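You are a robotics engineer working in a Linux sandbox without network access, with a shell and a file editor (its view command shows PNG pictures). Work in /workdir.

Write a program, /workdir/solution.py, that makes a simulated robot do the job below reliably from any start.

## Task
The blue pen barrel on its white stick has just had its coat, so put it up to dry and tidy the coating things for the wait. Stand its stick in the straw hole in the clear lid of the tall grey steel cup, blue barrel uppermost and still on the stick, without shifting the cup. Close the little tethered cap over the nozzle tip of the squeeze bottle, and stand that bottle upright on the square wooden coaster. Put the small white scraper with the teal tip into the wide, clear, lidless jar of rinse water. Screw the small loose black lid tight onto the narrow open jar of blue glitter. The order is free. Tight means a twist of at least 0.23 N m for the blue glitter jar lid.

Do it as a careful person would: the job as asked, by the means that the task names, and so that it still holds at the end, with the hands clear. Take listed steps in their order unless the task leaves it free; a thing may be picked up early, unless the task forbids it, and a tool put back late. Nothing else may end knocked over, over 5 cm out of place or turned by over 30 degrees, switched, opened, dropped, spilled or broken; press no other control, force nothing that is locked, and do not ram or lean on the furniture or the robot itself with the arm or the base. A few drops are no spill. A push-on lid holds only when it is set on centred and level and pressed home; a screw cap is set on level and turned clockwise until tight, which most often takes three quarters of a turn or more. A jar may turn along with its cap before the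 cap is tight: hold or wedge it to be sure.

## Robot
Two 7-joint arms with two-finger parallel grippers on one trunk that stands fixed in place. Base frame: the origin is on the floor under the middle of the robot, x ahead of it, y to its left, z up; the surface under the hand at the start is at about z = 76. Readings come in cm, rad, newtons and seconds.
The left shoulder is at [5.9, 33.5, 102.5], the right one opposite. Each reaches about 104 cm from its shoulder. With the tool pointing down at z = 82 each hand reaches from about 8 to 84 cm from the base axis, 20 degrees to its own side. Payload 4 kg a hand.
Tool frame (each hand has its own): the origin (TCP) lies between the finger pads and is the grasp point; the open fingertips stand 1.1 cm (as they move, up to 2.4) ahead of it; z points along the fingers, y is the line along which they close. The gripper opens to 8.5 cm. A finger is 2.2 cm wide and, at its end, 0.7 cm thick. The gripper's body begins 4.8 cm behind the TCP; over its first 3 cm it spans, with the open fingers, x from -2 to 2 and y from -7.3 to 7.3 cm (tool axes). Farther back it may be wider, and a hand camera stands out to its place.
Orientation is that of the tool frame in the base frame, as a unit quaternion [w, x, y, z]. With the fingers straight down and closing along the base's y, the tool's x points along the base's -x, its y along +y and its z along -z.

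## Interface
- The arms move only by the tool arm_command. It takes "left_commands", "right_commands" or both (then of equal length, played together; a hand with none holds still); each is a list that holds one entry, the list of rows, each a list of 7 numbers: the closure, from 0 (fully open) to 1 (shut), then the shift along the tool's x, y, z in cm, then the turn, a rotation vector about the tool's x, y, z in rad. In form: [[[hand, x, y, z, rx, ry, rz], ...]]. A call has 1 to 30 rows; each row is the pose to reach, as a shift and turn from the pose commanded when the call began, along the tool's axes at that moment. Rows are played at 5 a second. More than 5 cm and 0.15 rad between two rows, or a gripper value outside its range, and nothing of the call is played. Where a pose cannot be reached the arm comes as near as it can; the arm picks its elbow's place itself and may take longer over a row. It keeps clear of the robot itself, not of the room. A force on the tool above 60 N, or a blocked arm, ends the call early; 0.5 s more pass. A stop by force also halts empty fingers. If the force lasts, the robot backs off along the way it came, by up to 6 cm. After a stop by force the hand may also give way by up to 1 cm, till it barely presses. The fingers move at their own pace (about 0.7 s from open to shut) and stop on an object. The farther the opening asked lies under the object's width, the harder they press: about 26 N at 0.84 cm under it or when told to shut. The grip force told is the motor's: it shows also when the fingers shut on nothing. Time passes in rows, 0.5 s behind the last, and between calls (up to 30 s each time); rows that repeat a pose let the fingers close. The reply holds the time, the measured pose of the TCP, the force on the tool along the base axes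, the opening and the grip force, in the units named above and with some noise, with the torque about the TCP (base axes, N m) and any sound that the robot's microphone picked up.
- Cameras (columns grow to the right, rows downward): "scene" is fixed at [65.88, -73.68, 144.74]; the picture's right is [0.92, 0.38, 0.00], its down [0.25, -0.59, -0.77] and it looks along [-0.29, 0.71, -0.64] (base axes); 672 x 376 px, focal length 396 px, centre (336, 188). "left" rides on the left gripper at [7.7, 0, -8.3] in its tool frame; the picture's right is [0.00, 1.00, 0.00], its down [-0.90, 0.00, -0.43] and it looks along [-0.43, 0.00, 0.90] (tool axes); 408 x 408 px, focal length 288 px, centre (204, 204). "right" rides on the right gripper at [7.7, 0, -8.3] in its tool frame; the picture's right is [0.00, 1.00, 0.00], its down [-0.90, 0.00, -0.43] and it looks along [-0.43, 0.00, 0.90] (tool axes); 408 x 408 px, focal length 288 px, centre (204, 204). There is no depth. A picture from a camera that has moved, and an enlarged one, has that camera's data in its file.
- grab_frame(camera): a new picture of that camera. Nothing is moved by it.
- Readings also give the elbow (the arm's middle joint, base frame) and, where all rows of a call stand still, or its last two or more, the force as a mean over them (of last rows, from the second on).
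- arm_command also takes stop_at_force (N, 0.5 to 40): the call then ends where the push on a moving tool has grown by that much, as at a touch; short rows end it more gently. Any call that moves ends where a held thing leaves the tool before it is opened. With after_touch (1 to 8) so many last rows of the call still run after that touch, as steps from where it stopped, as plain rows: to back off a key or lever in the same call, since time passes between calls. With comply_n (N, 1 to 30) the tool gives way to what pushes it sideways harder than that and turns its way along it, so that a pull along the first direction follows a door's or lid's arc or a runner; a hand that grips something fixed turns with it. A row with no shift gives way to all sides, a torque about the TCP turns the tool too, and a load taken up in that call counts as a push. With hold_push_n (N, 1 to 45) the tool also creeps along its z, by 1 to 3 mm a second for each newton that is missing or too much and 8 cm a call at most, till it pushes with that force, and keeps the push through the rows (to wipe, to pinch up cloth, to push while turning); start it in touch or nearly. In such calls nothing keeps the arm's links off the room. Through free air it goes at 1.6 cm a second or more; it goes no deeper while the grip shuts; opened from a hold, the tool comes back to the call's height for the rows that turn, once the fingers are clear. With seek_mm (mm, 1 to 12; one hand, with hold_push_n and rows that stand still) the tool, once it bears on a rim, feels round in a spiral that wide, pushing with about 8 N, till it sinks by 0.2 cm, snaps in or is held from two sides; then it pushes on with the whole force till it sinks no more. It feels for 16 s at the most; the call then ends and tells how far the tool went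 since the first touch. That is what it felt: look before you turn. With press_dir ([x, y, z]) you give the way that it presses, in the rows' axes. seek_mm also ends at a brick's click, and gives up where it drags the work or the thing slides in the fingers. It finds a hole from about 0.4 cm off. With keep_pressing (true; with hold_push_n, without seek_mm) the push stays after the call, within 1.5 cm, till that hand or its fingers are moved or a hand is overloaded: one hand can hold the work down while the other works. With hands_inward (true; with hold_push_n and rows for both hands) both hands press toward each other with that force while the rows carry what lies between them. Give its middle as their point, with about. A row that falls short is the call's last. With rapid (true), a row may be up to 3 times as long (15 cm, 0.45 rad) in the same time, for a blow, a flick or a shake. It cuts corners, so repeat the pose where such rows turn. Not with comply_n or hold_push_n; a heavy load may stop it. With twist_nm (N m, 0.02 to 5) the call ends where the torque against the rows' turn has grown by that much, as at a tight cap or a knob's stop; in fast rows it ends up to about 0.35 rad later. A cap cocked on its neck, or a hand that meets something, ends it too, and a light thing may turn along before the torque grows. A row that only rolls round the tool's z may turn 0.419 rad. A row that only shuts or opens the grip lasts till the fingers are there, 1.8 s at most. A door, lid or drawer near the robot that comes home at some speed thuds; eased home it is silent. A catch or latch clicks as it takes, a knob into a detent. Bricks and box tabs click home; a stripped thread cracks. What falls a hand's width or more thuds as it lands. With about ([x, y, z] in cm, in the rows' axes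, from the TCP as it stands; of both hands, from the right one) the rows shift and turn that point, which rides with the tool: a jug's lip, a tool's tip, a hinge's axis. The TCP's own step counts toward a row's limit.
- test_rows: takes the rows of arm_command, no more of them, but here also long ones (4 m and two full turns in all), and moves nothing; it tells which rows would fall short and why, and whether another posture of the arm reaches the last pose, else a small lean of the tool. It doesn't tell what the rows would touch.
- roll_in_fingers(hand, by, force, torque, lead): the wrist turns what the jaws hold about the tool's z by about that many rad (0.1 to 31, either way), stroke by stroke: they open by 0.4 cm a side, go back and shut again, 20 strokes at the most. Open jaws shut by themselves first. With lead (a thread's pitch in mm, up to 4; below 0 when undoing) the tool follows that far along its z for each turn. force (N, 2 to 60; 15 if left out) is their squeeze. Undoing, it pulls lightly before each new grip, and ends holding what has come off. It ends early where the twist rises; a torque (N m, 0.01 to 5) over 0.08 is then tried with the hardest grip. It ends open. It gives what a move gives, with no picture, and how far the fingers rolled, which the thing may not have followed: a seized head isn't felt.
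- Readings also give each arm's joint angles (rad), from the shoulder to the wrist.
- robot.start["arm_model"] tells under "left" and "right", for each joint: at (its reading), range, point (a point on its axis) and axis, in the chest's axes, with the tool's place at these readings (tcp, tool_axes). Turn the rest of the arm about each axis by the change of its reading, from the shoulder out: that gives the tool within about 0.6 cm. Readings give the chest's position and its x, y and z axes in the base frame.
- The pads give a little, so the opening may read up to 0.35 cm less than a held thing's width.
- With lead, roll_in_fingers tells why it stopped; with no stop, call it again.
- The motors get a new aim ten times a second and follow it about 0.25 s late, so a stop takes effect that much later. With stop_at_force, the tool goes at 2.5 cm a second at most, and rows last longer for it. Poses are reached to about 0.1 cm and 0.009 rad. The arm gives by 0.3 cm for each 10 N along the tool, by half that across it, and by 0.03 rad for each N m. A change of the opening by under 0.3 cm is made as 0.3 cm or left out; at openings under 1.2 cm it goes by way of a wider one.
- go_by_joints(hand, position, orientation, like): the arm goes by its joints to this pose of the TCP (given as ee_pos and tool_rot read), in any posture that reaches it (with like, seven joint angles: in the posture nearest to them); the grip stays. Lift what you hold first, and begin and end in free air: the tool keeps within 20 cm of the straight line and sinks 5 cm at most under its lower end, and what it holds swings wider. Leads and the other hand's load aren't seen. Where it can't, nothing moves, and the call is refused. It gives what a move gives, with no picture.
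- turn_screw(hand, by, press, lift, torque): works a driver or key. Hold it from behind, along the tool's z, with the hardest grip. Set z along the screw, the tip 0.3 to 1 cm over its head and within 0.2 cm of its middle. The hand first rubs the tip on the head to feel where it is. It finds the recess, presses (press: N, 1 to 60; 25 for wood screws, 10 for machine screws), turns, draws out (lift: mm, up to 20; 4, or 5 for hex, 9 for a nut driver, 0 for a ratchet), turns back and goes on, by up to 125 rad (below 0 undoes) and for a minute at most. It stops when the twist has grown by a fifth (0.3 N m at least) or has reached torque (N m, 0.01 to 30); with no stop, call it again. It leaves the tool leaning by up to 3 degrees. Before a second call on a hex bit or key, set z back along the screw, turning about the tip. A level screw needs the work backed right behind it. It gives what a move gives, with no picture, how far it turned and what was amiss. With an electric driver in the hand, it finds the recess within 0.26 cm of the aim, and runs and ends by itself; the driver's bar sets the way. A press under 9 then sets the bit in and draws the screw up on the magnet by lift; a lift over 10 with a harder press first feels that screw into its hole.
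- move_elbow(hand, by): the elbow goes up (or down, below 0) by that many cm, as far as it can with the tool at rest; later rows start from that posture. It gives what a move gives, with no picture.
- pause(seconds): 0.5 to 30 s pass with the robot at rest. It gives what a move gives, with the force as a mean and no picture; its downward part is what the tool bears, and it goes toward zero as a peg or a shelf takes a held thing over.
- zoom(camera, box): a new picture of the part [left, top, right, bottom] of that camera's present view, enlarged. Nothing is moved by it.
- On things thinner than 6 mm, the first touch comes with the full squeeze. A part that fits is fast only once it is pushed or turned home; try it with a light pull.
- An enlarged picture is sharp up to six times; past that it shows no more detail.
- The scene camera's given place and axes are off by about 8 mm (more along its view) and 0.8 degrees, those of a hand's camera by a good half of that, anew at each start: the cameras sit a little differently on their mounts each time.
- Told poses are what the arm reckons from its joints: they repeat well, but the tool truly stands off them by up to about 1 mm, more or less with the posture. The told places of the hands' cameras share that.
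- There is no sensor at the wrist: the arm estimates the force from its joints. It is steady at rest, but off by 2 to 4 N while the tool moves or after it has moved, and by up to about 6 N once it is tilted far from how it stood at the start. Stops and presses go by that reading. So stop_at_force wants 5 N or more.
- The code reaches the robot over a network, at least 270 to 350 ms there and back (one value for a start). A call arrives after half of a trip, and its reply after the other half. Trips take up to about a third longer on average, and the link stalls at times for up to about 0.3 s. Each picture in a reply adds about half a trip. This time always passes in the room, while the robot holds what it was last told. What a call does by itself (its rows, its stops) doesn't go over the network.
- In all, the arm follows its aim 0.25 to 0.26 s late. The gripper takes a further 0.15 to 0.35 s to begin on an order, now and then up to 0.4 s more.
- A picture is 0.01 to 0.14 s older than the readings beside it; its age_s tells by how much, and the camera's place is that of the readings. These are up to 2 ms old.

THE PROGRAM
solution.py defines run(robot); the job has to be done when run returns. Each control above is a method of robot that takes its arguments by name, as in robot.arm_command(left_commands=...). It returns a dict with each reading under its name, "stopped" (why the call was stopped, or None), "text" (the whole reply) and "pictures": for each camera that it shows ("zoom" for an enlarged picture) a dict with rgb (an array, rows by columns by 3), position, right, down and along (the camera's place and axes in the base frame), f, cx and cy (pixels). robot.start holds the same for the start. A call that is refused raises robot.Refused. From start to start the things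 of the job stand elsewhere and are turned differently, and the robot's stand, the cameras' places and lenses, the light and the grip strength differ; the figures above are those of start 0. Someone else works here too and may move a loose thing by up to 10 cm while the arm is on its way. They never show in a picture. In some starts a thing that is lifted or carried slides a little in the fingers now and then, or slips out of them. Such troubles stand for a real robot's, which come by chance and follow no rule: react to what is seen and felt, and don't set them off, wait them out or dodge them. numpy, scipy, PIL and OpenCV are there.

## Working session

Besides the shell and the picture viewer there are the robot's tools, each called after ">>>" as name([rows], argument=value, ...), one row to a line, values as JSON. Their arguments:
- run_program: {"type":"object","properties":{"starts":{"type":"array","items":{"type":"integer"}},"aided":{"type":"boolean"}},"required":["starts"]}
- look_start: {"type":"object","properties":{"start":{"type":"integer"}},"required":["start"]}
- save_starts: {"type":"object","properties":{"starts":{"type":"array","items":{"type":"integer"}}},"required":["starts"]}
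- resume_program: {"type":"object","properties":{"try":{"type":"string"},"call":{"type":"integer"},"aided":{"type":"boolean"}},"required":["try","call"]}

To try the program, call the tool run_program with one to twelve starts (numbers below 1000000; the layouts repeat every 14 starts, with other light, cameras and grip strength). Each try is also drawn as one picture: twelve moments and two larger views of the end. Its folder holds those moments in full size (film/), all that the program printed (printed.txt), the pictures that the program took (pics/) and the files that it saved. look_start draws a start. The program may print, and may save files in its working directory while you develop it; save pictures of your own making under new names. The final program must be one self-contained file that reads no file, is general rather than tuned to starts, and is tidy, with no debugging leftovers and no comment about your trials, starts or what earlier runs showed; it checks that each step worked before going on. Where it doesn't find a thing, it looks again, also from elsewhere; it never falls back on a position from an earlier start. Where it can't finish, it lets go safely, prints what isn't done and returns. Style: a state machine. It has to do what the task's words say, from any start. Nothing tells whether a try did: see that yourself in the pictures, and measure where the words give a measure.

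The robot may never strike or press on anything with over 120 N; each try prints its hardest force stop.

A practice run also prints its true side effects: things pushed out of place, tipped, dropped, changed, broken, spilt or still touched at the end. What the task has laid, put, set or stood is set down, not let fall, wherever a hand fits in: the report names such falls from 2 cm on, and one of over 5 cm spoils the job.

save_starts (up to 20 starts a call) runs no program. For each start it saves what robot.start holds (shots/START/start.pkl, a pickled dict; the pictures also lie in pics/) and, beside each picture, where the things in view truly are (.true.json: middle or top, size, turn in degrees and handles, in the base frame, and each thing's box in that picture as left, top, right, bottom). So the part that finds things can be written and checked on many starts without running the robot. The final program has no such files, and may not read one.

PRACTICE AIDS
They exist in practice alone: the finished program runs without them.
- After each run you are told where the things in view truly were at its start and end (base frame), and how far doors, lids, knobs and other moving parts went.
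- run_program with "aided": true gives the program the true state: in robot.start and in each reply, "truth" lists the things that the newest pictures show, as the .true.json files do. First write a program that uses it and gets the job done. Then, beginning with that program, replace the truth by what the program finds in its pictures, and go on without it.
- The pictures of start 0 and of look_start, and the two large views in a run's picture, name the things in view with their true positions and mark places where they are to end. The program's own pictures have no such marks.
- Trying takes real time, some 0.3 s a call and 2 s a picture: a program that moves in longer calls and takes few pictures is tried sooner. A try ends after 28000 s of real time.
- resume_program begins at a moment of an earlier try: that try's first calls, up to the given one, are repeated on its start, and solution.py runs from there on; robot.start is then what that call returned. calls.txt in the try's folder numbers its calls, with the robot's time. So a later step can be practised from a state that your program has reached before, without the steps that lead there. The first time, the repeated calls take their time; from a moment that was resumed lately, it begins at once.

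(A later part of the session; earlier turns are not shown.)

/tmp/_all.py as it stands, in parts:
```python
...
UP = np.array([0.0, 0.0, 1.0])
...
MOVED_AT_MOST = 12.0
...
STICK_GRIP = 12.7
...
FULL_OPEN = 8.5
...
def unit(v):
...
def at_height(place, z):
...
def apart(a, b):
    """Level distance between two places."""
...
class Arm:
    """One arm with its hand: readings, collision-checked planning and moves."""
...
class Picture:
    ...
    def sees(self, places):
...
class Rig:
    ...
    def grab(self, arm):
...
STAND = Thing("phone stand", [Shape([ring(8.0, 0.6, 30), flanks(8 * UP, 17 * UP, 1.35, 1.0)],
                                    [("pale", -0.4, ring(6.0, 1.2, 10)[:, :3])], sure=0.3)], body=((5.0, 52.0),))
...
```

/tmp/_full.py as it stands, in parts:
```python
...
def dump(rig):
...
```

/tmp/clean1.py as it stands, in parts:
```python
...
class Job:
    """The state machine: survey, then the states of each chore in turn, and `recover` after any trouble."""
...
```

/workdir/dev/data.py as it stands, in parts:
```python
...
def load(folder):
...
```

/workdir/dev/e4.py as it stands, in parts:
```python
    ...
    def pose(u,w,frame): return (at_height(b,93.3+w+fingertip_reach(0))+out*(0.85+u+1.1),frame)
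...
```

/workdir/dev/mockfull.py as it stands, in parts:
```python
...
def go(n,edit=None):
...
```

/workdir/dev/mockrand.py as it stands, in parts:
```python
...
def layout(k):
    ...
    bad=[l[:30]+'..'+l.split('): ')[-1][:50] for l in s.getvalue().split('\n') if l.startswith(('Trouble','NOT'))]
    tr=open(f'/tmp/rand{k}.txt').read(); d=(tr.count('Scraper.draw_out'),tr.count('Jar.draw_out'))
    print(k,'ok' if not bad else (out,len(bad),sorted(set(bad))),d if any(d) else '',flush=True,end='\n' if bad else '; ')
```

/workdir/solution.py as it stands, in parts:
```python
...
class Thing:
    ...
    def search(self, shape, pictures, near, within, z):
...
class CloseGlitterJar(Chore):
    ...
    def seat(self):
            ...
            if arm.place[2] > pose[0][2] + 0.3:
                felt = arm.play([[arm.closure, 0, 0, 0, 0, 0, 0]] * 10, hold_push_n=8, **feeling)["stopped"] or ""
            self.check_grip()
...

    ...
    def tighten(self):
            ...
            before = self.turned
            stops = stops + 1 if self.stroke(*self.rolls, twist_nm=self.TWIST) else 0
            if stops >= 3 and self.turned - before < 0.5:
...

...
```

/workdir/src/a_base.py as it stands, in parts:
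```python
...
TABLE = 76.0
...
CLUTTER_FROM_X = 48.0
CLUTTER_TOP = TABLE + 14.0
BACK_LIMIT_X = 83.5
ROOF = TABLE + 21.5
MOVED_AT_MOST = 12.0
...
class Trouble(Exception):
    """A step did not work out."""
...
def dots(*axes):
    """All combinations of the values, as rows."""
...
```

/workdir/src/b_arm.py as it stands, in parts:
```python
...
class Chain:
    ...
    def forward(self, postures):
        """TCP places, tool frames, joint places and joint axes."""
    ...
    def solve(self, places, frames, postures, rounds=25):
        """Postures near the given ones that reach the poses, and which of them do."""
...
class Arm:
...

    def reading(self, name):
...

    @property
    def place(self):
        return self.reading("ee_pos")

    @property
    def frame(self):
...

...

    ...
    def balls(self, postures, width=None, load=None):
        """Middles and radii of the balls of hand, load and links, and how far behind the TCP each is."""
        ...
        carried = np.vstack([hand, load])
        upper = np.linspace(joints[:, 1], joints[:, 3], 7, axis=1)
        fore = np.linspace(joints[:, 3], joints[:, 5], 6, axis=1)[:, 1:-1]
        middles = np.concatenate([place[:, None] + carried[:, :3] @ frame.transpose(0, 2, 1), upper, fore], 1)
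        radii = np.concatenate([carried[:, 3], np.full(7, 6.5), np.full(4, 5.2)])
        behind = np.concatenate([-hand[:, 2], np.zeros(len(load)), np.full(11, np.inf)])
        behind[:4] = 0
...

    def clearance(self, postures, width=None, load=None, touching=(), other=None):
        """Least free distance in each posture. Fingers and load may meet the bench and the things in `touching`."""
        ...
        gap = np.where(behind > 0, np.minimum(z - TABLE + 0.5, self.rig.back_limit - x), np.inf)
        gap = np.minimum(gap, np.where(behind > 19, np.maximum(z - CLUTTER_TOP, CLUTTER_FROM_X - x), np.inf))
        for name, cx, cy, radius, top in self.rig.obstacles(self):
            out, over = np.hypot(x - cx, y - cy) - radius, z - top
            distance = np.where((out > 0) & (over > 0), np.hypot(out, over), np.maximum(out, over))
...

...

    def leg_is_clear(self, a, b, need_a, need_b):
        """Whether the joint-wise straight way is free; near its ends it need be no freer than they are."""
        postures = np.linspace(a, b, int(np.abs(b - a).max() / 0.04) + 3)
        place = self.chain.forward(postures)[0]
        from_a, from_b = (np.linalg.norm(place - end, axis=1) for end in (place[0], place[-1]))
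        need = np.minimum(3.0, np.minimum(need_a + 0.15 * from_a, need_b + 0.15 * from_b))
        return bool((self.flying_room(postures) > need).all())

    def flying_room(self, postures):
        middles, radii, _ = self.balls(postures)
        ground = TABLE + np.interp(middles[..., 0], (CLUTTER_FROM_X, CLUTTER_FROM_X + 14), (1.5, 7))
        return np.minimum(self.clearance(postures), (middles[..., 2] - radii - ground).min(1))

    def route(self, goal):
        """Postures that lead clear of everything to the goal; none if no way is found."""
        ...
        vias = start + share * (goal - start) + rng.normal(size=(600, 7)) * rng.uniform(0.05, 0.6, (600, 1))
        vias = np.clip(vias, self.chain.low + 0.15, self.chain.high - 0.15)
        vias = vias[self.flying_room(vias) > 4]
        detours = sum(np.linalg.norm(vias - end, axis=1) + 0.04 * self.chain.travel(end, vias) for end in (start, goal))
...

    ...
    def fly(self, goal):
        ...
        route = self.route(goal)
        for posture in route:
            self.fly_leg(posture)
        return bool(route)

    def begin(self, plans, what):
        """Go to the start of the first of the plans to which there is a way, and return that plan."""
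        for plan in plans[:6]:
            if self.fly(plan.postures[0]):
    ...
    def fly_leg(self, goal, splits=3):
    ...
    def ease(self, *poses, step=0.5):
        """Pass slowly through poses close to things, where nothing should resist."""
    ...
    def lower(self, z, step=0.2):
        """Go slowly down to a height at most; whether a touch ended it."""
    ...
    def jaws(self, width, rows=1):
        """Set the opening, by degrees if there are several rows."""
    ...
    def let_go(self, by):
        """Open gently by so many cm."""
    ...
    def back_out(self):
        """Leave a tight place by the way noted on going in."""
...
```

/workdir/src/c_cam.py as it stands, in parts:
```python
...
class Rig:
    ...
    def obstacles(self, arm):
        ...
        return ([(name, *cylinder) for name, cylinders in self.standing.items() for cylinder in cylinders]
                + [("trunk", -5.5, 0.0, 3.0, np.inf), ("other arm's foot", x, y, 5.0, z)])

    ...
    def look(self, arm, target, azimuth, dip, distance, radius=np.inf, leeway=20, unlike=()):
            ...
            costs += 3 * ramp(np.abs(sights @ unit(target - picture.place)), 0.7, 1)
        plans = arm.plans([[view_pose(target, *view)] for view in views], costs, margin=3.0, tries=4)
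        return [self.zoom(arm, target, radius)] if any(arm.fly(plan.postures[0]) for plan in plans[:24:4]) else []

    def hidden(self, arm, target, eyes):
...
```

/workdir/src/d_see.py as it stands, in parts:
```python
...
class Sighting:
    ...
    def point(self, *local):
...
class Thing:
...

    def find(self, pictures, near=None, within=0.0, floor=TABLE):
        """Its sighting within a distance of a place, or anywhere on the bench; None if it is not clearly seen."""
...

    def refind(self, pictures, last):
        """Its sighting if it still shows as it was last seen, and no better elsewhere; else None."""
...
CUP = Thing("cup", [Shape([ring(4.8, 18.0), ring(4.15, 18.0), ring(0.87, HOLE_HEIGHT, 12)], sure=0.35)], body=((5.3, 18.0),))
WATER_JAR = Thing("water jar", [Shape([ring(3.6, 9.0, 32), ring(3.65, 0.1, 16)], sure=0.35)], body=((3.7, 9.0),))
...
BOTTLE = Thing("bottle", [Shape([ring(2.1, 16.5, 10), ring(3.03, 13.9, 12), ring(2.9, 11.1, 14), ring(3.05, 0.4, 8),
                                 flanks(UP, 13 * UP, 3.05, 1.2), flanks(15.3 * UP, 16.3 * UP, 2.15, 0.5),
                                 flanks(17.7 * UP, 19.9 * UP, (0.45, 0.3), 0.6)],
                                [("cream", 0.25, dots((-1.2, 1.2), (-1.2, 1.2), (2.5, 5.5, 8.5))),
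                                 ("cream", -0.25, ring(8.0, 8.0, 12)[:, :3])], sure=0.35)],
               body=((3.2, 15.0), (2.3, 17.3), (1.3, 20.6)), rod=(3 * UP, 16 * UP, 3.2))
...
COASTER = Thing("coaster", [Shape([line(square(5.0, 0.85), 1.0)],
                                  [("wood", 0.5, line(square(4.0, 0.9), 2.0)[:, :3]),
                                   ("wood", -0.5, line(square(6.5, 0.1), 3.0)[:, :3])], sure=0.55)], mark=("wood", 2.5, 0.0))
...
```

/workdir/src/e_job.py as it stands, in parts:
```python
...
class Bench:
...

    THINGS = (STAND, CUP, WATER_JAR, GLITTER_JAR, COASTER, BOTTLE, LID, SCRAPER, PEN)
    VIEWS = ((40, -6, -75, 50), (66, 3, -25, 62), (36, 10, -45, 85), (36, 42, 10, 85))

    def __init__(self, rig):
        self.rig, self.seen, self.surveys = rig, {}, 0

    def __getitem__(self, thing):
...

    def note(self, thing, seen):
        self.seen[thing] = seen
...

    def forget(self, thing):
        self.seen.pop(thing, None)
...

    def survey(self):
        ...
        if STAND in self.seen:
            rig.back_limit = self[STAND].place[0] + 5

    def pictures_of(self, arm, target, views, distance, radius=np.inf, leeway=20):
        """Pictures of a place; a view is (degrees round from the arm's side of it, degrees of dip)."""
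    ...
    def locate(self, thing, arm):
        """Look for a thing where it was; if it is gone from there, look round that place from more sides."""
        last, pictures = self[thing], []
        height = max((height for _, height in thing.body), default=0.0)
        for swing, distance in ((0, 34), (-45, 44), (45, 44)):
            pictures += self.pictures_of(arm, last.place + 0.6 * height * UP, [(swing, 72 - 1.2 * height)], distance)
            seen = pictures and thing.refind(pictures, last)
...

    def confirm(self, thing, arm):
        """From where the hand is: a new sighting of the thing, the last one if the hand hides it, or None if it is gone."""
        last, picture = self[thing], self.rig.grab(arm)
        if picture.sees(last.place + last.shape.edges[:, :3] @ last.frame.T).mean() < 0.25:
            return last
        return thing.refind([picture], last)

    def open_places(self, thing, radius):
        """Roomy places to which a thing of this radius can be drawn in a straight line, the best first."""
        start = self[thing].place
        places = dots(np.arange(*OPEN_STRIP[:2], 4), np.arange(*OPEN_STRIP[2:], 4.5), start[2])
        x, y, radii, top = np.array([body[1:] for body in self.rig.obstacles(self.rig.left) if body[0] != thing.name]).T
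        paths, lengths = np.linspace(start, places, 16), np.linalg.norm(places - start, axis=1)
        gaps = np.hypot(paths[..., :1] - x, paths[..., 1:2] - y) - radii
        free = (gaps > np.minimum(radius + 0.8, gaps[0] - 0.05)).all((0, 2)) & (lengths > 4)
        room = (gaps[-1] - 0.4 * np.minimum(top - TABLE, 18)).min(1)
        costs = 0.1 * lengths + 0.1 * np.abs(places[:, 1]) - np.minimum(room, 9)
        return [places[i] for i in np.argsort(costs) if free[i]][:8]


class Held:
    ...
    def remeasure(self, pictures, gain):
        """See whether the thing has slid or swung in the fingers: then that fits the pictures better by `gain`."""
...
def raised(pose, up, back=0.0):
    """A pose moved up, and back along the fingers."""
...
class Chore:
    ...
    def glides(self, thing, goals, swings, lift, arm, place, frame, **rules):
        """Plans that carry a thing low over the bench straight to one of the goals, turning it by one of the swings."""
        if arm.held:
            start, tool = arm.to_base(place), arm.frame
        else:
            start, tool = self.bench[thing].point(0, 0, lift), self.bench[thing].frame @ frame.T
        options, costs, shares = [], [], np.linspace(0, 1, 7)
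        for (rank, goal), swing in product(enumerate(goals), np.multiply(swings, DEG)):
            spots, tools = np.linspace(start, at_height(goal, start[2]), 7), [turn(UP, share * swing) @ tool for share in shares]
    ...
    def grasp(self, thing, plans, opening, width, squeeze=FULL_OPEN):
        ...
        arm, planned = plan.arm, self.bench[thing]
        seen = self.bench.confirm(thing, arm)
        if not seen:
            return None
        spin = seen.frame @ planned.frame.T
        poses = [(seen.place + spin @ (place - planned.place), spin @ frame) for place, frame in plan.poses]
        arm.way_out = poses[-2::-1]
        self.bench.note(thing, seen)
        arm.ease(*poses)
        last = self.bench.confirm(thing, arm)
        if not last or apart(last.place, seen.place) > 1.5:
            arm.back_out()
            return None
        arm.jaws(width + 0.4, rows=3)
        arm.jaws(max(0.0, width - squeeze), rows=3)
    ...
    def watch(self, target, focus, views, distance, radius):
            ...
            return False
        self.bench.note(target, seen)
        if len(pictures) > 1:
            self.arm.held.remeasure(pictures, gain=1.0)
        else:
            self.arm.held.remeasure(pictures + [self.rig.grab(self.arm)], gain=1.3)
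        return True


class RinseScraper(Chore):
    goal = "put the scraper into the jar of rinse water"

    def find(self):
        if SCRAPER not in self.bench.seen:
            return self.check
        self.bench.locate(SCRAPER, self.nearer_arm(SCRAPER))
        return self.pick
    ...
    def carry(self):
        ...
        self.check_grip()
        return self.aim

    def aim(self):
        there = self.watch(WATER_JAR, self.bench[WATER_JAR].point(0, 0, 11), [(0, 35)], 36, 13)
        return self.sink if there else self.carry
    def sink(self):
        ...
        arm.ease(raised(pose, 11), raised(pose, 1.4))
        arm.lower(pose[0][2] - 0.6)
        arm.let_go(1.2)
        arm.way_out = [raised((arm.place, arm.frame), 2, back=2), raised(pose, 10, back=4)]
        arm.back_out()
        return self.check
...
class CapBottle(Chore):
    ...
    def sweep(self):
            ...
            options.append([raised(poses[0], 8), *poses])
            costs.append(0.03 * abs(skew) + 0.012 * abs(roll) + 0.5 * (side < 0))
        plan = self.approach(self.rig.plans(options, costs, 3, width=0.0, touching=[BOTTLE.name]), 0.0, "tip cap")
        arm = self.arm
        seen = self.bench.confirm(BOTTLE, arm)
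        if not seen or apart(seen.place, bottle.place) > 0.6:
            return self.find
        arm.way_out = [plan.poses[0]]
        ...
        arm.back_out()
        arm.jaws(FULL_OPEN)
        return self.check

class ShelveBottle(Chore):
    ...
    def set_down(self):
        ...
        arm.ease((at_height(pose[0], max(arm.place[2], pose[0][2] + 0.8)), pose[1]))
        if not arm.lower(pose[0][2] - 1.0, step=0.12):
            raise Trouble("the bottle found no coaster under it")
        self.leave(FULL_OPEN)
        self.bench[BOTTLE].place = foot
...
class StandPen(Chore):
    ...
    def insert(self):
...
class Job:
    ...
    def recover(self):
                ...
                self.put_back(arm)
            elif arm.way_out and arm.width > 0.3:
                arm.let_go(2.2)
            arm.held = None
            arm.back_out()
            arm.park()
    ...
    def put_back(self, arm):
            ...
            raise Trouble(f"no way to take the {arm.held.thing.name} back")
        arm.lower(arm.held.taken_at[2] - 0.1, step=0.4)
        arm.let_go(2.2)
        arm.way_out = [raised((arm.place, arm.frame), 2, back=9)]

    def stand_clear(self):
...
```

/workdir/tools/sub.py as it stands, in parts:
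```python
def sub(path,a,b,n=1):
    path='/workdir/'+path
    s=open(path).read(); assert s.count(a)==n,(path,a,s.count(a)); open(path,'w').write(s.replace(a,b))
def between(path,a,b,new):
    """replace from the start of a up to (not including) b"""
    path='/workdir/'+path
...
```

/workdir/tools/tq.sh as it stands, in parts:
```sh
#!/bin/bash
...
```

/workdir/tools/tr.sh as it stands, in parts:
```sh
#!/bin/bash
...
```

View /workdir/view/ortho.png

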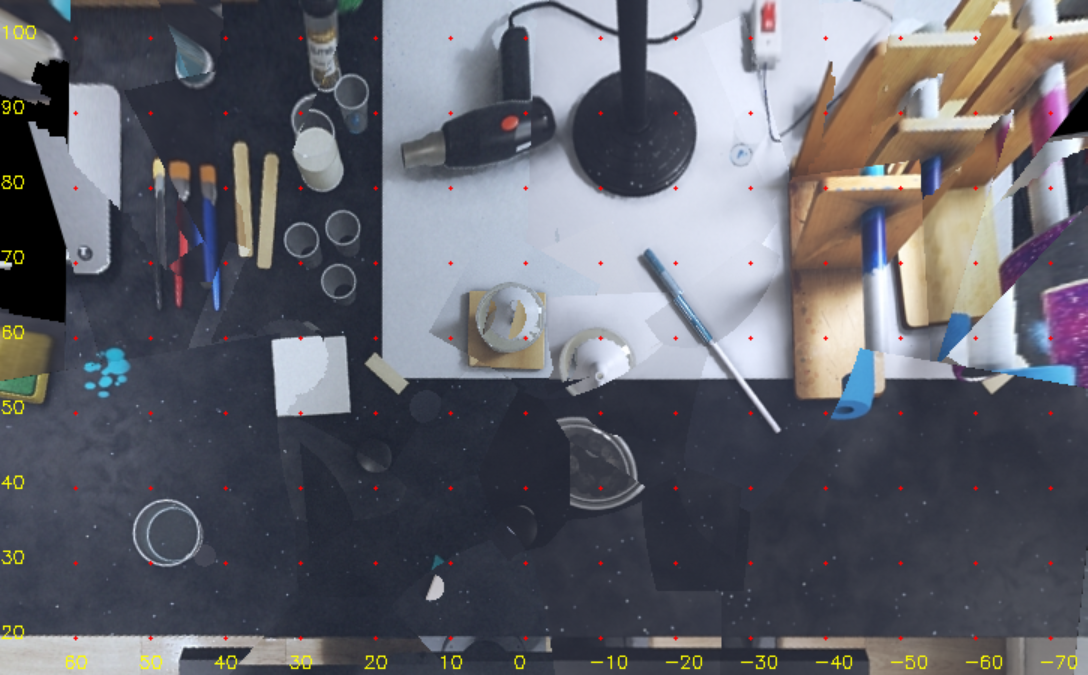

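```bash
cd /workdir && python3 - <<'E'
import sys; sys.path.insert(0,'tools')
from sub import *
E='src/e_job.py'; B='src/b_arm.py'; A='src/a_base.py'; C='src/c_cam.py'
between(B,"    def leg_is_clear(","    def route(",'''    def leg_is_clear(self, a, b, need_a, need_b):
        """Whether the joint-wise straight way is free; near its ends it need be no freer than they are."""
        postures = np.linspace(a, b, int(np.abs(b - a).max() / 0.04) + 3)
        place = self.chain.forward(postures)[0]
        from_a, from_b = (np.linalg.norm(place - end, axis=1, keepdims=True) for end in (place[0], place[-1]))
        need = np.minimum(3.0, np.minimum(need_a + 0.15 * from_a, need_b + 0.15 * from_b))
        return bool((self.flying_room(postures) > need).all())

    def flying_room(self, postures):
        """For each posture, its clearance and its height over the clutter."""
        middles, radii, _ = self.balls(postures)
        return np.column_stack([self.clearance(postures), (middles[..., 2] - radii).min(1) - CLUTTER_TOP])

''')
sub(B,"vias = vias[self.flying_room(vias) > 4]","vias = vias[self.flying_room(vias).min(1) > 4]")
sub(B,'''        for posture in route:
            self.fly_leg(posture)
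''','''        for posture in route:
            before = self.posture
            self.fly_leg(posture)
            if np.linalg.norm(self.reading("wrist_force")) > 18:
                self.fly_leg(before)
                raise Trouble(f"the {self.side} arm met something on its way")
''')
sub(B,"        gap = np.minimum(gap, np.where(behind > 19, np.maximum(z - CLUTTER_TOP, CLUTTER_FROM_X - x), np.inf))\n",
"        gap = np.minimum(gap, np.where(behind > 19, np.maximum(z - CLUTTER_TOP, CLUTTER_FROM_X - x), np.inf))\n        gap = np.minimum(gap, SIDE_LIMIT_Y - np.abs(y))\n")
sub(A,"CLUTTER_TOP = TABLE + 14.0\nBACK_LIMIT_X = 83.5\n","CLUTTER_TOP = TABLE + 13.0\nBACK_LIMIT_X = 83.5\nSIDE_LIMIT_Y = 84.0\n")
sub(C,'''margin=3.0, tries=4)
''','''margin=3.0, tries=4)
        plans = [plan for plan in plans[:60] if arm.flying_room(plan.postures).min() > 3]
''')
sub(E,"            rig.back_limit = self[STAND].place[0] + 5\n","            rig.back_limit = self[STAND].place[0] + 5\n            rig.standing[\"turners\"] = [(*spot, 5.5, CLUTTER_TOP) for spot in self[STAND].place[:2] + self.TURNERS_FROM_STAND]\n")
sub(E,"(36, 42, 10, 85))\n","(36, 42, 10, 85))\n    TURNERS_FROM_STAND = dots((-38, -31, -24, -17, -10), (-28, -41))\n")
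E
(python3 dev/mockrand.py 40 56 > /tmp/r1.txt 2>&1 &  python3 dev/mockfull.py 0 1 2 3 4 5 6 7 8 9 10 11 12 13 > /tmp/r2.txt 2>&1; wait); cat /tmp/r1.txt; grep -v "^Done" /tmp/r2.txt | tr '\n' ' '
```

```text
40 ok ; 41 ok ; 42 ({'squee': (71, 0), 'woode': (59, 14), 'water': (40, 40), 'glitt': (27, 6), 'silic': (33, 17), 'yaw': 51, 'sh': [0.0, 0.0]}, 2, ["Trouble in 'carry' (screw the ..no way for the left arm to turn the lid"]) (0, 1)
43 ok ; 44 ok ; 45 ok (0, 1); 46 ok ; 47 ok ; 48 ok ; 49 ok ; 50 ok (1, 0); 51 ok ; 52 ok ; 53 ok ; 54 ok ; 55 ok ; --- start 0 clock 504.2 calls 198 pics 47 cpu 13 --- start 1 clock 577.4 calls 229 pics 54 cpu 16 --- start 2 clock 485.8 calls 195 pics 47 cpu 13 --- start 3 clock 568.9 calls 230 pics 54 cpu 20 --- start 4 clock 476.6 calls 191 pics 47 cpu 13 --- start 5 clock 492.9 calls 197 pics 47 cpu 17 --- start 6 clock 519.7 calls 208 pics 50 cpu 12 --- start 7 clock 488.1 calls 200 pics 47 cpu 12 --- start 8 clock 499.6 calls 196 pics 47 cpu 10 --- start 9 clock 567.3 calls 229 pics 54 cpu 15 --- start 10 clock 463.8 calls 192 pics 47 cpu 13 --- start 11 clock 552.6 calls 225 pics 54 cpu 19 --- start 12 clock 475.9 calls 192 pics 47 cpu 11 --- start 13 clock 533.8 calls 223 pics 54 cpu 14 
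```

```bash
cd /workdir && python3 - <<'E'
import sys; sys.path.insert(0,'tools')
from sub import *
B='src/b_arm.py'
sub(B,'''        vias = np.clip(vias, self.chain.low + 0.15, self.chain.high - 0.15)
''','''        places, frames, _, _ = self.chain.forward([start, goal])
        overhead = [self.chain.solve(places + up * UP, frames, [start, goal])[0] for up in (7, 12, 18)]
        vias = np.clip(np.vstack([vias, *overhead]), self.chain.low + 0.15, self.chain.high - 0.15)
''')
E
python3 dev/mockrand.py 42,12,28; grep -m1 -A22 "Jar.hold" /tmp/rand42.txt | sed -e 's/ F=.* w=/ w=/' | grep -v grab | cut -c1-80 | tail -14
```

```text
42 ({'squee': (71, 0), 'woode': (59, 14), 'water': (40, 40), 'glitt': (27, 6), 'silic': (33, 17), 'yaw': 51, 'sh': [0.0, 0.0]}, 2, ["Trouble in 'carry' (screw the ..no way for the left arm to turn the lid"]) (0, 1)
12 ({'squee': (61, 14), 'woode': (61, -2), 'water': (31, 14), 'glitt': (44, 26), 'silic': (24, 3), 'yaw': -141, 'sh': [0.0, 0.0]}, 2, ["Trouble in 'pick' (screw the b..no way to reach the black lid"]) (0, 1)
28 ({'squee': (72, 12), 'woode': (69, -5), 'water': (24, 18), 'glitt': (43, 31), 'silic': (36, 12), 'yaw': -61, 'sh': [0.0, 0.0]}, 2, ["Trouble in 'pick' (screw the b..no way to reach the black lid"]) (0, 1)
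[53 t=117.3] arm r p=[26.1   6.5  79.59] w=5.6 gf=0.0 {'stop_at_force': 12} 
[55 t=118.9] arm r p=[26.1   6.5  79.59] w=4.4 gf=0.0  
[56 t=120.5] arm r p=[26.1   6.5  79.59] w=4.0 gf=30.0  
== CloseGlitterJar.pick cpu=7
[57 t=121.7] arm l p=[ 30.  50. 112.] w=6.6 gf=0.0  
[58 t=125.0] go_ l p=[44.   20.   90.88] w=6.6 gf=0.0 dq=0.00  
[60 t=131.2] arm l p=[44.   20.   78.38] w=6.6 gf=0.0 {'stop_at_force': 12} 
[62 t=132.8] arm l p=[44.   20.   78.38] w=5.1000000000000005 gf=0.0  
[63 t=134.4] arm l p=[44.   20.   78.38] w=4.7 gf=30.0  
[64 t=137.2] arm l p=[44.   20.   90.88] w=4.7 gf=30.0  
== CloseGlitterJar.carry cpu=7
!! TROUBLE no way for the left arm to turn the lid
== Job.recover cpu=8
[65 t=144.2] arm l p=[44.   20.   78.88] w=4.7 gf=30.0 {'stop_at_force': 5.5} 
```

```bash
cd /workdir && cat > /tmp/dbg.py <<'E'
import sys; sys.path.insert(0,'/workdir/dev')
import mockfull as F, mockrand as R, numpy as np
M=F.M; r0=M.Arm.route
class Stop(BaseException): pass
def route(self,goal):
    r=r0(self,goal)
    if not r:
        print('NOROUTE',self.side,self.posture,goal,'other',self.other.posture,self.flying_room(np.array([self.posture,goal])).ravel())
        q=np.linspace(self.posture,goal,10); print(self.flying_room(q)[:,0])
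        p,f,_,_=self.chain.forward([goal]); print([self.clearance(self.chain.solve(p+u*M.UP,f,[goal])[0]).round(1)[0] for u in (2,4,7,12,18)])
        a,ra,_=self.balls(goal); b,rb,_=self.other.balls(self.other.posture); D=np.linalg.norm(a[0][:,None]-b[0],axis=2)-ra[:,None]-rb; print(np.unravel_index(D.argmin(),D.shape),D.shape)
        raise Stop
    return r
M.Arm.route=route
def rec(self): print('recover'); raise Stop
M.Job.recover=rec
for k in (42,12,28):
    try: F.go(k%14,R.layout(k)[0])
    except Stop: pass
E
python3 /tmp/dbg.py 2>&1 | sed -e 's/np.float64//g' -e 's/np.int64//g'
```

```text
--- start 0
NOROUTE left [-0.19  0.49 -0.74  1.85  0.4   0.96 -0.19] [ 0.78  0.26 -0.16  2.04  0.06  0.84 -1.01] other [ 1.58  1.02 -0.03  1.58  0.82  1.3   0.47] [ 3.39 -1.8   2.02 -1.48]
[3.39 3.4  3.41 3.41 3.41 3.4  3.39 3.37 3.34 2.02]
[(2.6), (3.3), (3.3), (3.3), (3.3)]
((26), (23)) (39, 37)
clock 137.2 calls 64 pics 22
--- start 12
NOROUTE left [ 0.77 -0.59  0.69  1.94  0.57  1.4  -0.67] [ 0.83  0.43  0.69  1.89 -0.34  0.94  1.07] other [ 1.23  1.4  -0.55  0.67  1.45  1.61  1.03] [1.98 6.98 1.96 0.17]
[1.98 1.98 1.98 1.98 1.97 1.97 1.97 1.97 1.97 1.96]
[(2.0), (2.0), (1.9), (1.9), (1.9)]
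((26), (22)) (37, 37)
clock 116.9 calls 55 pics 20
--- start 0
NOROUTE left [-0.69 -0.3  -0.01  1.92 -0.06  1.18  0.17] [-0.06  0.44 -0.54  1.85  0.28  0.92  0.71] other [1.37 1.14 0.   1.22 1.31 0.89 1.  ] [3.03 6.98 2.85 0.17]
[3.03 3.02 3.   2.99 2.97 2.95 2.93 2.9  2.87 2.85]
[(2.9), (2.9), (2.9), (2.9), (2.9)]
((26), (22)) (37, 37)
clock 115.9 calls 57 pics 20
```

```bash
cd /workdir && python3 - <<'E'
import sys; sys.path.insert(0,'tools')
from sub import *
B='src/b_arm.py'
sub(B,"        upper = np.linspace(joints[:, 1], joints[:, 3], 7, axis=1)\n","        upper = np.linspace(joints[:, 1], joints[:, 3], 7, axis=1)[:, 2:]\n")
sub(B,"np.full(7, 6.5)","np.full(5, 6.5)")
sub(B,"np.full(11, np.inf)","np.full(9, np.inf)")
sub('src/c_cam.py','''("other arm's foot", x, y, 5.0, z)''','''("other arm's foot", x, y, 6.0, z + 10)''')
E
python3 /tmp/dbg.py 2>&1 | grep -v ^Done; cat src/*.py dev/trace.py dev/full.py > solution.py;  (nohup python3 dev/mockrand.py 56 110 > /tmp/r1.txt 2>&1 &)
cat > tools/sumry.py <<'E'
"""sumry.py folders: one line a run: state sequence oddities, forces after flights, stops"""
import sys,re,glob,collections
for d in sys.argv[1:]:
    L=open(f'{d}/trace.txt').read().split('\n'); st=[l.split()[1] for l in L if l.startswith('== ')]
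    c=collections.Counter(st); base={'CapBottle.find':2,'CapBottle.check':3}
    odd={k.replace('CloseGlitter','').replace('Rinse',''):v for k,v in c.items() if not k.startswith('Job.cho') and (v>base.get(k,1) or k.endswith(('draw_out','unscrew','recover')))}
    F=0; state=''; notes=[]
    for l in L:
        if l.startswith('== '): state=l.split()[1].split('.')[1]
        m=re.search(r'F=\[([^\]]*)\]',l)
        if m and ' go_ ' in l: F=max(F,sum(float(x)**2 for x in m[1].split())**.5)
        if 'hold_push' in l: notes.append('seek' if 'seek' in l else 'press')
        if re.search('thud|crack|sound|other arm|left the tool|REFUSED|blocked',l): notes.append(state+':'+l.split()[0]+' '+re.search('thud|crack|sound.{0,30}|other arm|left the tool|REFUSED|blocked',l)[0])
    tw=','.join((re.search(r'stopped in row (\d+)',l) or ['',''])[1] for l in L if 'twist_nm' in l)
    print(d.split('start')[-1],odd,f'F{F:.0f}',tw,*notes)
E
python3 tools/sumry.py runs/011_* runs/012_*
```

```text
--- start 0
clock 470.4 calls 187 pics 47
cpu 10
--- start 12
clock 515.2 calls 217 pics 54
cpu 12
--- start 0
NOROUTE left [ 1.06  1.09  0.    1.01 -1.98 -1.36  1.08] [ 0.33 -0.19  0.47  1.83 -2.71 -1.44  1.66] other [-0.52  0.15 -0.61  1.72 -0.47  0.81  0.95] [ 2.03  1.89 26.08 20.77]
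[ 2.03  0.16  0.69  9.02 16.8  24.23 25.02 25.62 26.05 26.08]
[np.float64(26.1), np.float64(26.1), np.float64(26.1), np.float64(26.1), np.float64(26.0)]
(np.int64(26), np.int64(26)) (35, 35)
clock 352.7 calls 153 pics 38
15 {'Job.survey': 2, 'Scraper.find': 2, 'Scraper.pick': 2, 'Job.recover': 1, 'Jar.find': 3, 'Jar.hold': 2, 'Jar.draw_out': 1, 'Jar.return_jar': 2} F6 ,,,12,3,3 pick:[31 left the tool pick:!! left the tool
17 {'Jar.find': 3, 'Jar.hold': 2, 'Jar.draw_out': 1, 'Jar.return_jar': 2} F5 ,,,,3,2,2
18 {} F4 ,,,,3,2,2
20 {'Job.survey': 2, 'Scraper.find': 3, 'Scraper.pick': 3, 'Scraper.draw_out': 2, 'Jar.find': 2, 'Jar.hold': 2, 'Jar.carry': 2, 'Jar.tighten': 2, 'Job.recover': 1, 'CapBottle.check': 4, 'CapBottle.sweep': 3} F5 ,,,,,4,3,3 seek
21 {} F5 ,,,,4,3,3 press
22 {} F5 ,,,,4,2,3
23 {'Jar.find': 3, 'Jar.hold': 2, 'Jar.draw_out': 1, 'Jar.return_jar': 2} F5 ,,,12,6,3
24 {} F7 ,,,,3,2,2
25 {'Scraper.find': 2, 'Scraper.pick': 2, 'Jar.find': 3, 'Jar.hold': 2, 'Jar.draw_out': 1, 'Jar.return_jar': 2} F5 4,,,,,2,2,2
26 {'StandPen.aim': 2, 'StandPen.insert': 2} F36 ,,,,3,2,2
27 {'Jar.find': 3, 'Jar.hold': 2, 'Jar.draw_out': 1, 'Jar.return_jar': 2} F5 ,,,,3,3,3 press seek
30 {} F6 ,,,,3,3,3 check:[171] REFUSED check:[173] REFUSED
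```

```bash
cd /workdir && tools/tq.sh 011_start20 RinseScraper.find RinseScraper.carry | grep " fit \|~~\|==" | cut -c1-100 | sed -n 4,19p; echo; tools/tq.sh 012_start25 RinseScraper.pick RinseScraper.carry | grep " fit \|~~\|==" | cut -c1-100 | head -7; echo; tools/tq.sh 011_start20 CapBottle.check ShelveBottle.find | grep " fit [tn]\|~~\|==\|s12" | cut -c1-110 | head -26
```

```text
== RinseScraper.pick
== RinseScraper.draw_out
 fit scraper0 pics=[12] 1.28 at [39.33 2.06 76.5] err=[0.11 0.08] da=0
 fit scraper0 pics=[12] 1.28 at [39.31 2.05 76.5] err=[0.1 0.07] da=0
 ~~ e scraper:[37.3, -7.4, 76.5] y116.0 t0
 fit scraper0 pics=[13] 0.11 UNSURE at [39.27 1.68 76.5] err=[1.52 8.86] da=9
 fit scraper0 pics=[13] 0.77 at [29.77 -4.76 76.5] err=[-7.97 2.43] da=-120
== RinseScraper.find
 fit scraper0 pics=[14] 0.09 UNSURE at [39.67 2.53 76.5] err=[1.92 9.71] da=13
 fit scraper0 pics=[14] 1.28 at [37.85 -7.2 76.5] err=[0.1 -0.02] da=-0
 fit scraper0 pics=[14, 15] 0.06 UNSURE at [39.55 2.86 76.5] err=[1.81 10.04] da=3
 fit scraper0 pics=[14, 15] 1.30 at [37.82 -7.22 76.5] err=[0.07 -0.04] da=-0
 fit scraper0 pics=[14, 15] 1.30 at [37.82 -7.22 76.5] err=[0.07 -0.04] da=-0
 fit scraper1 pics=[14, 15] 0.74 at [37.88 -7.37 76.5] err=[0.13 -0.19] da=1
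== RinseScraper.pick
== RinseScraper.draw_out

== RinseScraper.pick
 fit scraper0 pics=[12] 1.34 at [27.41 12.31 76.5] err=[-0.11 -0.06] da=1
 fit scraper0 pics=[12] 1.34 at [27.41 12.31 76.5] err=[-0.11 -0.06] da=0
 ~~ e scraper:[26.4, 4.6, 76.5] y-76.0 t0
 fit scraper0 pics=[13] 0.09 UNSURE at [27.31 12.97 76.5] err=[1.39 8.49] da=4
 fit scraper0 pics=[13] 0.82 at [25.72 4.27 76.5] err=[-0.2 -0.21] da=0
== RinseScraper.find

== CapBottle.check
 fit nozzle0 pics=[43, 44, 45] 0.43 at [78.25 12.26 76.] err=[0.05 -0.04]
 fit tipcap0 pics=[43, 44, 45] 0.35 at [78.26 11.41 93.3] open=71 true=72.0
== CapBottle.sweep
== CapBottle.find
== CapBottle.check
 fit nozzle0 pics=[48, 49, 50] 0.38 at [78.21 12.26 76.] err=[0.01 -0.04]
 fit tipcap0 pics=[48, 49, 50] 0.36 at [78.24 11.41 93.3] open=73 true=72.0
== CapBottle.sweep
[204] l p=[77.23 6.53 92.93] F=[1.2 -1.3 0.2] Tz=0.29 w=0.0 gf=27.5 s12 
[205] l p=[77.25 9.93 95.71] F=[0.3 -0.7 0.7] Tz=0.2 w=0.0 gf=27.1 s12 
 ~~ e tip cap:[78.1, 11.9, 95.2] now=61.2
 ~~ ze bottle:[78.1, 13.2, 84.5] y105.0 t6
 ~~ e tip cap:[78.2, 10.9, 95.4] now=26.2
 ~~ ze bottle:[78.2, 12.3, 84.2] y105.0 t0
== CapBottle.check
 fit nozzle0 pics=[52, 53, 54] 0.39 at [78.24 12.29 76.] err=[0.04 -0.01]
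 fit tipcap0 pics=[52, 53, 54] 0.36 at [78.27 11.44 93.3] open=28 true=26.2
== CapBottle.sweep
[219] l p=[77.36 6.58 92.91] F=[0.3 0.4 0.8] Tz=0.14 w=0.0 gf=27.2 s12 
[220] l p=[77.17 10.06 95.76] F=[-0.9 -0.9 -0.8] Tz=0.09 w=0.0 gf=27.4 s12 
 ~~ e tip cap:[78.2, 11.9, 95.4] now=0.1
== CapBottle.check
 fit nozzle0 pics=[56, 57, 58] 0.28 at [78.26 12.28 76.] err=[0.06 -0.02]
 fit tipcap0 pics=[56, 57, 58] 0.33 at [78.24 11.43 93.3] open=2 true=0.1
== ShelveBottle.find
```

```bash
cd /workdir && ls runs/011_start20/pics | wc -l; ls runs/011_start20/pics | tail -3; python3 - <<'E'
import sys,glob; sys.path.insert(0,'/workdir/dev')
from data import *
for f in sorted(glob.glob('runs/01[012]_*')):
    d=pickle.load(open(f+'/dump.pkl','rb'))
    for i,p in enumerate(d['pics']):
        if p['tag']=='CapBottle.sweep':
            pl,R,_=p['hands'][p['camera']]; b=np.array(p['truth']['squeeze bottle']['centre']); c=np.array(p['truth']['bottle tip cap']['centre']); o=unit((c-b)*(1,1,0))
            print(f[5:],i,'skew',round(np.degrees(np.arcsin(np.cross(o,R[:,0])[2]))),'side',np.sign(R[:,0]@o),'roll',round(np.degrees(np.arcsin(R[2,1]))),end='; ')
E
for f in runs/01[012]_*; do tools/tq.sh ${f#runs/} CapBottle.sweep CapBottle.check | grep "~~" | sed -e 's/.*\] //' | tr '\n' ' '; echo -n "| "; done
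```

```text
144
320_zoom.png
329_zoom.json
329_zoom.png
010_start0 45 skew 0 side -1.0 roll -25; 010_start3 30 skew -1 side 1.0 roll -25; 010_start4 53 skew -1 side 1.0 roll 25; 010_start5 41 skew -14 side -1.0 roll -25; 011_start15 46 skew 0 side 1.0 roll 0; 011_start17 35 skew 1 side -1.0 roll 25; 011_start18 28 skew -1 side 1.0 roll 25; 011_start20 46 skew -16 side -1.0 roll 50; 011_start20 51 skew 2 side 1.0 roll -70; 011_start20 55 skew 2 side 1.0 roll -70; 012_start21 28 skew -1 side -1.0 roll -25; 012_start22 28 skew 1 side -1.0 roll 0; 012_start23 35 skew 3 side -1.0 roll -25; 012_start24 28 skew 0 side -1.0 roll -70; 012_start25 39 skew -16 side -1.0 roll 25; 012_start26 28 skew 1 side -1.0 roll 50; 012_start27 35 skew 46 side -1.0 roll 50; 012_start30 28 skew 1 side -1.0 roll -25; now=0.1 | now=0.1 | now=-0.0 | now=0.1 | now=0.1 | now=-0.0 | now=0.1 | now=61.2 y105.0 t6 now=26.2 y105.0 t0 now=0.1 | now=0.1 | now=0.1 | now=0.1 | now=0.1 | now=0.1 | now=0.1 | now=-0.0 | now=-0.0 | 
```

```bash
cd /workdir && tools/tq.sh 012_start27 CloseGlitterJar.carry CloseGlitterJar.tighten | cut -c1-175 | grep -v "==" | head -14; for f in runs/01[12]_*; do python3 - $f <<'E'
import sys,re
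L=open(sys.argv[1]+'/trace.txt').read().split('\n'); i=[k for k,l in enumerate(L) if 'Jar.seat' in l][0]
fits=[re.search(r'err=\[([^\]]*)',l)[1].split() for l in L[:i] if 'fit glitter jar0' in l and 'err' in l][-6::2]
lid=[re.search(r'err=\[([^\]]*)',l)[1].split() for l in L[:i] if 'fit black lid0' in l and 'err' in l][-6::2]
print(sys.argv[1][-2:],'jar',*['/'.join(f) for f in fits],' lid',*['/'.join(f) for f in lid])
E
done
```

```text
[84] go_ l p=[30.05 0.12 91.2] F=[0.6 0.9 -0.1] Tz=0. w=4.6 gf=22.7 dq=0.01 
 ~~ r jar lid:[30.2, -0.1, 89.4] y-118.0 t0
[85] l p=[30.07 0.06 87.19] F=[1.3 0.3 -0.5] Tz=0.01 w=4.6 gf=23.0 s12 
 ~~ r jar lid:[30.2, -0.1, 85.4] y-118.0 t0
[86] l p=[30.07 0.05 85.9] F=[0.9 -0.2 1.6] Tz=-0.06 w=4.6 gf=23.0 s5.5 ['stopped in row 17 (left hand): FORCE']
 ~~ r jar lid:[30.2, -0.1, 84.1] y-118.0 t0
[87] l p=[30.09 0.02 85.88] F=[0.8 0. 8.1] Tz=-0.05 w=4.6 gf=23.2 {'hold_push_n': 8} 
[88] l p=[30.04 0.07 86.95] F=[0.5 0. 0.3] Tz=-0.05 w=4.6 gf=23.3 s12 
 ~~ r jar lid:[30.2, -0.1, 85.2] y-118.0 t0
[89] l p=[30.02 0.09 85.91] F=[0.1 -0.5 0.8] Tz=-0.07 w=4.6 gf=22.7 s5.5 ['stopped in row 15 (left hand): FORCE']
 ~~ r jar lid:[30.1, -0.1, 84.1] y-118.0 t0
[90] l p=[29.97 0.17 85.24] F=[-0.6 1. 0.8] Tz=-0.02 w=4.6 gf=23.1 {'hold_push_n': 8, 'seek_mm': 7} ['the left tool went since the first touch: [-0.05, 0.07, -0.63]', 'st
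 ~~ r jar lid:[30.1, 0.0, 83.4] y-118.0 t1
15 jar 0.14/-0.18 0.15/0.17 0.04/0.48  lid 0.2/-0.16 0.1/-0.03 0.05/-0.26
17 jar 0.03/-0.01 0.13/-0.01 0.31/-0.06  lid 0.04/0.09 -0.03/0.1 -0.2/0.02
18 jar 0.07/-0.01 0.01/-0.1 -0.26/0.14  lid 0.06/-0.01 -0.06/0.09 0.02/0.06
20 jar 0.11/-0.2 0.03/-0.04 0.15/-0.09  lid 0.05/-0.13 0.05/-0.15 0.13/-0.02
21 jar -0.02/-0.06 0.02/0.05 0.01/0.07  lid 0./-0.12 -0.09/-0.14 -0.05/-0.14
22 jar 0.16/-0.25 0.07/0.03 0.03/0.18  lid 0.16/-0.12 0.03/0.04 0.09/-0.
23 jar -0.17/0.25 0.13/0.02 0.09/0.  lid 0.23/-0.04 -0.15/-0.01 0.01/0.04
24 jar 0.1/0.05 0.1/-0.03 -0.04/0.16  lid 0.15/-0.05 0.03/0.02 0.06/-0.07
25 jar 0.06/0.1 0.07/-0.02 0.06/-0.04  lid 0.15/-0.02 0.1/-0. 0.13/0.01
26 jar 0.13/-0.17 -0.01/-0.02 -0.03/-0.05  lid 0.17/-0.12 -0.04/0.01 0.2/-0.13
27 jar -0.12/-0.16 -0.09/0.13 0.01/0.05  lid -0.03/-0.06 -0.23/0.06 -0.15/-0.1
30 jar 0.27/-0.1 0.03/-0.04 0.16/-0.09  lid 0.12/-0.01 0.1/-0.01 -0.43/-0.07
```

```bash
cd /workdir && cat > tools/slides.py <<'E'
import sys,glob; sys.path.insert(0,'/workdir/dev')
from data import *
for f in sys.argv[1:]:
    d=pickle.load(open(f+'/dump.pkl','rb')); out=[]; done=set()
    for p in d['pics']:
        for side,(name,place,frame) in p['held'].items():
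            key,off={'scraper':('silicone scraper',(0,0,0)),'bottle':('squeeze bottle',(0,0,8.2)),'pen':('pen stick',(9.5-STICK_GRIP,0,0))}.get(name,(None,0))
            t=p['truth'].get(key)
            if t and t['n']==p['n'] and name not in done:
                pl,R,_=p['hands'][side]; done.add(name); out.append(f"{name[:3]}{(np.array(t['centre'])-(pl+R@(place+frame@off))).round(1)} t{t.get('tilt')}")
    print(f[-2:],*out)
E
python3 tools/slides.py runs/01[12]_* | sed -e 's/  */ /g'; cat /tmp/r1.txt
```

```text
15 scr[ 0.6 0. -0.2] t79 bot[-0.1 -0.1 -0.3] t1 pen[ 0. -0.1 0.2] t0
17 scr[ 0.5 0.3 -0.1] t78 bot[-0.1 0. 0.1] t0 pen[-0. -0. 0.1] t0
18 scr[ 0.6 -0.2 0. ] t78 bot[-0. -0.1 0. ] t0 pen[-0. -0.1 -0. ] t3
20 scr[-0.7 0.1 -0.1] t78 bot[-0. -0.2 0.1] t0 pen[ 0. -0.1 0.4] t0
21 scr[ 0.6 0.1 -0.2] t78 bot[ 0.1 -0.1 0.1] t0 pen[-0.1 -0.1 0.1] t0
22 scr[0.7 0. 0. ] t78 bot[0. 0.1 0.1] t0 pen[0. 0. 0.3] t0
23 scr[ 0.6 0.3 -0. ] t78 bot[-0.1 -0.1 0. ] t0 pen[-0. -0.1 0.2] t0
24 scr[ 0.6 0.1 -0.1] t78 bot[-0.2 0.1 0.1] t0 pen[ 0. -0. 0.1] t0
25 scr[ 0.6 -0.1 0. ] t78 bot[ 0. -0.1 0. ] t0 pen[ 0.1 -0.1 0.3] t0
26 scr[ 0.1 -0.4 -0.4] t78 bot[-0.2 0. -0. ] t0 pen[ 0.3 -0.3 0.3] t5
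27 scr[ 0.5 -0.3 -0.1] t78 bot[0. 0. 0.] t0 pen[-0. -0. 0.3] t0
30 scr[ 0.4 0.4 -0. ] t78 bot[-0.2 0. -0. ] t0 pen[ 0. -0.1 0.2] t1
56 ok ; 57 ok ; 58 ok (0, 1); 
```

```bash
cd /workdir && python3 - <<'E'
import sys; sys.path.insert(0,'tools')
from sub import *
E='src/e_job.py'; B='src/b_arm.py'; D='src/d_see.py'
sub(D,'''    def find(self, pictures, near=None''','''    @property
    def height(self):
        return max((height for _, height in self.body), default=0.0)

    def find(self, pictures, near=None''')
sub(E,"        self.rig, self.seen, self.surveys = rig, {}, 0\n","        self.rig, self.seen, self.surveys, self.misses = rig, {}, 0, []\n")
between(E,"    def note(self","    def forget(",'''    def note(self, thing, seen, doubt=0.0):
        self.seen[thing] = seen
        self.rig.standing[thing.name] = [(*seen.place[:2], radius + doubt, seen.place[2] + height) for radius, height in thing.body]
        return seen

''')
sub(E,"        height = max((height for _, height in thing.body), default=0.0)\n","")
sub(E,"last.place + 0.6 * height * UP, [(swing, 72 - 1.2 * height)]","last.point(0, 0, 0.6 * thing.height), [(swing, 72 - 1.2 * thing.height)]")
between(E,"    def confirm(self","    def open_places(",'''    def confirm(self, thing, arm):
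        """A sighting of the thing from where the hand is; None if it is gone, and then all round its place is avoided.

        A view counts for nothing if the hand hides the thing, or if it has missed it at this place before.
        """
        last, picture = self[thing], self.rig.grab(arm)
        if picture.sees(last.place + last.shape.edges[:, :3] @ last.frame.T).mean() < 0.25:
            return last
        seen = thing.refind([picture], last)
        if seen and apart(seen.place, last.place) < 1.5:
            return seen
        if any(apart(place, last.place) < 1 and np.linalg.norm(eye - picture.place) < 4 for place, eye in self.misses):
            return last
        self.misses.append((last.place, picture.place))
        self.note(thing, last, doubt=MOVED_AT_MOST)
        return None

''')
between(E,"        seen = self.bench.confirm(thing, arm)\n        if not seen:","        arm.jaws(width + 0.4",'''        seen = self.bench.confirm(thing, arm)
        if seen:
            spin = seen.frame @ planned.frame.T
            poses = [(seen.place + spin @ (place - planned.place), spin @ frame) for place, frame in plan.poses]
            arm.way_out = poses[-2::-1]
            self.bench.note(thing, seen)
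            arm.ease(*poses)
        if not (seen and self.bench.confirm(thing, arm)):
            arm.way_out = [(at_height(arm.place, max(arm.place[2], CLUTTER_TOP, TABLE + thing.height + 8)), arm.frame)]
            arm.back_out()
            return None
''')
sub(E,'''        self.bench.note(target, seen)
        if len(pictures) > 1:
            self.arm.held.remeasure(pictures, gain=1.0)
        else:
            self.arm.held.remeasure(pictures + [self.rig.grab(self.arm)], gain=1.3)
        return True
''','''        self.bench.note(target, seen)
        if len(pictures) > 1:
            self.arm.held.remeasure(pictures, gain=1.0)
        else:
            self.arm.held.remeasure(pictures + [self.rig.grab(self.arm)], gain=1.3)
        return True

    def may_let_go(self, target):
        """The free hand takes a last look at the target; if it has been moved, the load is drawn out again."""
        if self.bench.confirm(target, self.arm.other):
            return True
        self.arm.back_out()
        self.bench.locate(target, self.arm.other)
        return False
''')
sub(E,'''        arm.lower(pose[0][2] - 0.6)
        arm.let_go(1.2)''','''        arm.lower(pose[0][2] - 0.6)
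        if not self.may_let_go(WATER_JAR):
            return self.carry
        arm.let_go(1.2)''')
sub(E,'''        if not arm.lower(pose[0][2] - 1.0, step=0.12):
            raise Trouble("the bottle found no coaster under it")
''','''        way_back, arm.way_out = arm.way_out, [(arm.place, arm.frame)]
        touched = arm.lower(pose[0][2] - 1.0, step=0.12)
        if not (touched and self.may_let_go(COASTER)):
            arm.back_out()
            arm.way_out = way_back
            return self.carry
''')
sub(E,'''            return self.aim
        arm.let_go(0.8)''','''            return self.aim
        if not self.may_let_go(CUP):
            return self.carry
        arm.let_go(0.8)''')
sub(E,'''        seen = self.bench.confirm(BOTTLE, arm)
        if not seen or apart(seen.place, bottle.place) > 0.6:
''','''        if not self.bench.confirm(BOTTLE, arm):
''')
sub(E,'''        arm.jaws(FULL_OPEN)
        return self.check''','''        arm.jaws(FULL_OPEN)
        return self.check if self.bench.confirm(BOTTLE, arm) else self.find''')
sub(E,"0.012 * abs(roll)","0.02 * abs(roll)")
sub(E,'''            elif arm.way_out and arm.width > 0.3:
                arm.let_go(2.2)
            arm.held = None
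''','''            if arm.held:
                arm.way_out = [raised((arm.place, arm.frame), 2, back=9)]
            if arm.way_out and arm.width > 0.3:
                arm.let_go(2.2)
            arm.held = None
''')
sub(E,'''        arm.lower(arm.held.taken_at[2] - 0.1, step=0.4)
        arm.let_go(2.2)
        arm.way_out = [raised((arm.place, arm.frame), 2, back=9)]
''','''        arm.lower(arm.held.taken_at[2] - 0.1, step=0.4)
''')
sub(B,"need = np.minimum(3.0, np.minimum(need_a + 0.15 * from_a, need_b + 0.15 * from_b))","need = np.minimum(3.0, np.minimum(need_a + (from_a / 12) ** 2, need_b + (from_b / 12) ** 2))")
E
python3 /tmp/dbg.py 2>&1 | grep -v ^Done; cat /tmp/r1.txt
```

```text
--- start 0
clock 467.9 calls 190 pics 51
cpu 12
--- start 12
clock 512.8 calls 220 pics 58
cpu 18
--- start 0
NOROUTE left [ 1.06  1.09  0.    1.01 -1.98 -1.36  1.08] [ 0.33 -0.19  0.47  1.83 -2.71 -1.44  1.66] other [-0.52  0.15 -0.61  1.72 -0.47  0.81  0.95] [ 2.03  1.89 26.08 20.77]
[ 2.03  0.16  0.69  9.02 16.8  24.23 25.02 25.62 26.05 26.08]
[np.float64(26.1), np.float64(26.1), np.float64(26.1), np.float64(26.1), np.float64(26.0)]
(np.int64(26), np.int64(26)) (35, 35)
clock 351.7 calls 155 pics 41
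56 ok ; 57 ok ; 58 ok (0, 1); 59 ok ; 60 ok ; 61 ok ; 62 ok ; 63 ok (1, 0); 64 ({'squee': (74, 3), 'woode': (59, 1), 'water': (42, 7), 'glitt': (46, 15), 'silic': (27, -15), 'yaw': -29, 'sh': [0.0, 0.0]}, 6, ['NOT DONE: screw the black lid ..NOT DONE: screw the black lid tight onto the glitt', "Trouble in 'draw_out' (screw t..no way to reach the glitter jar"]) (0, 5)
```

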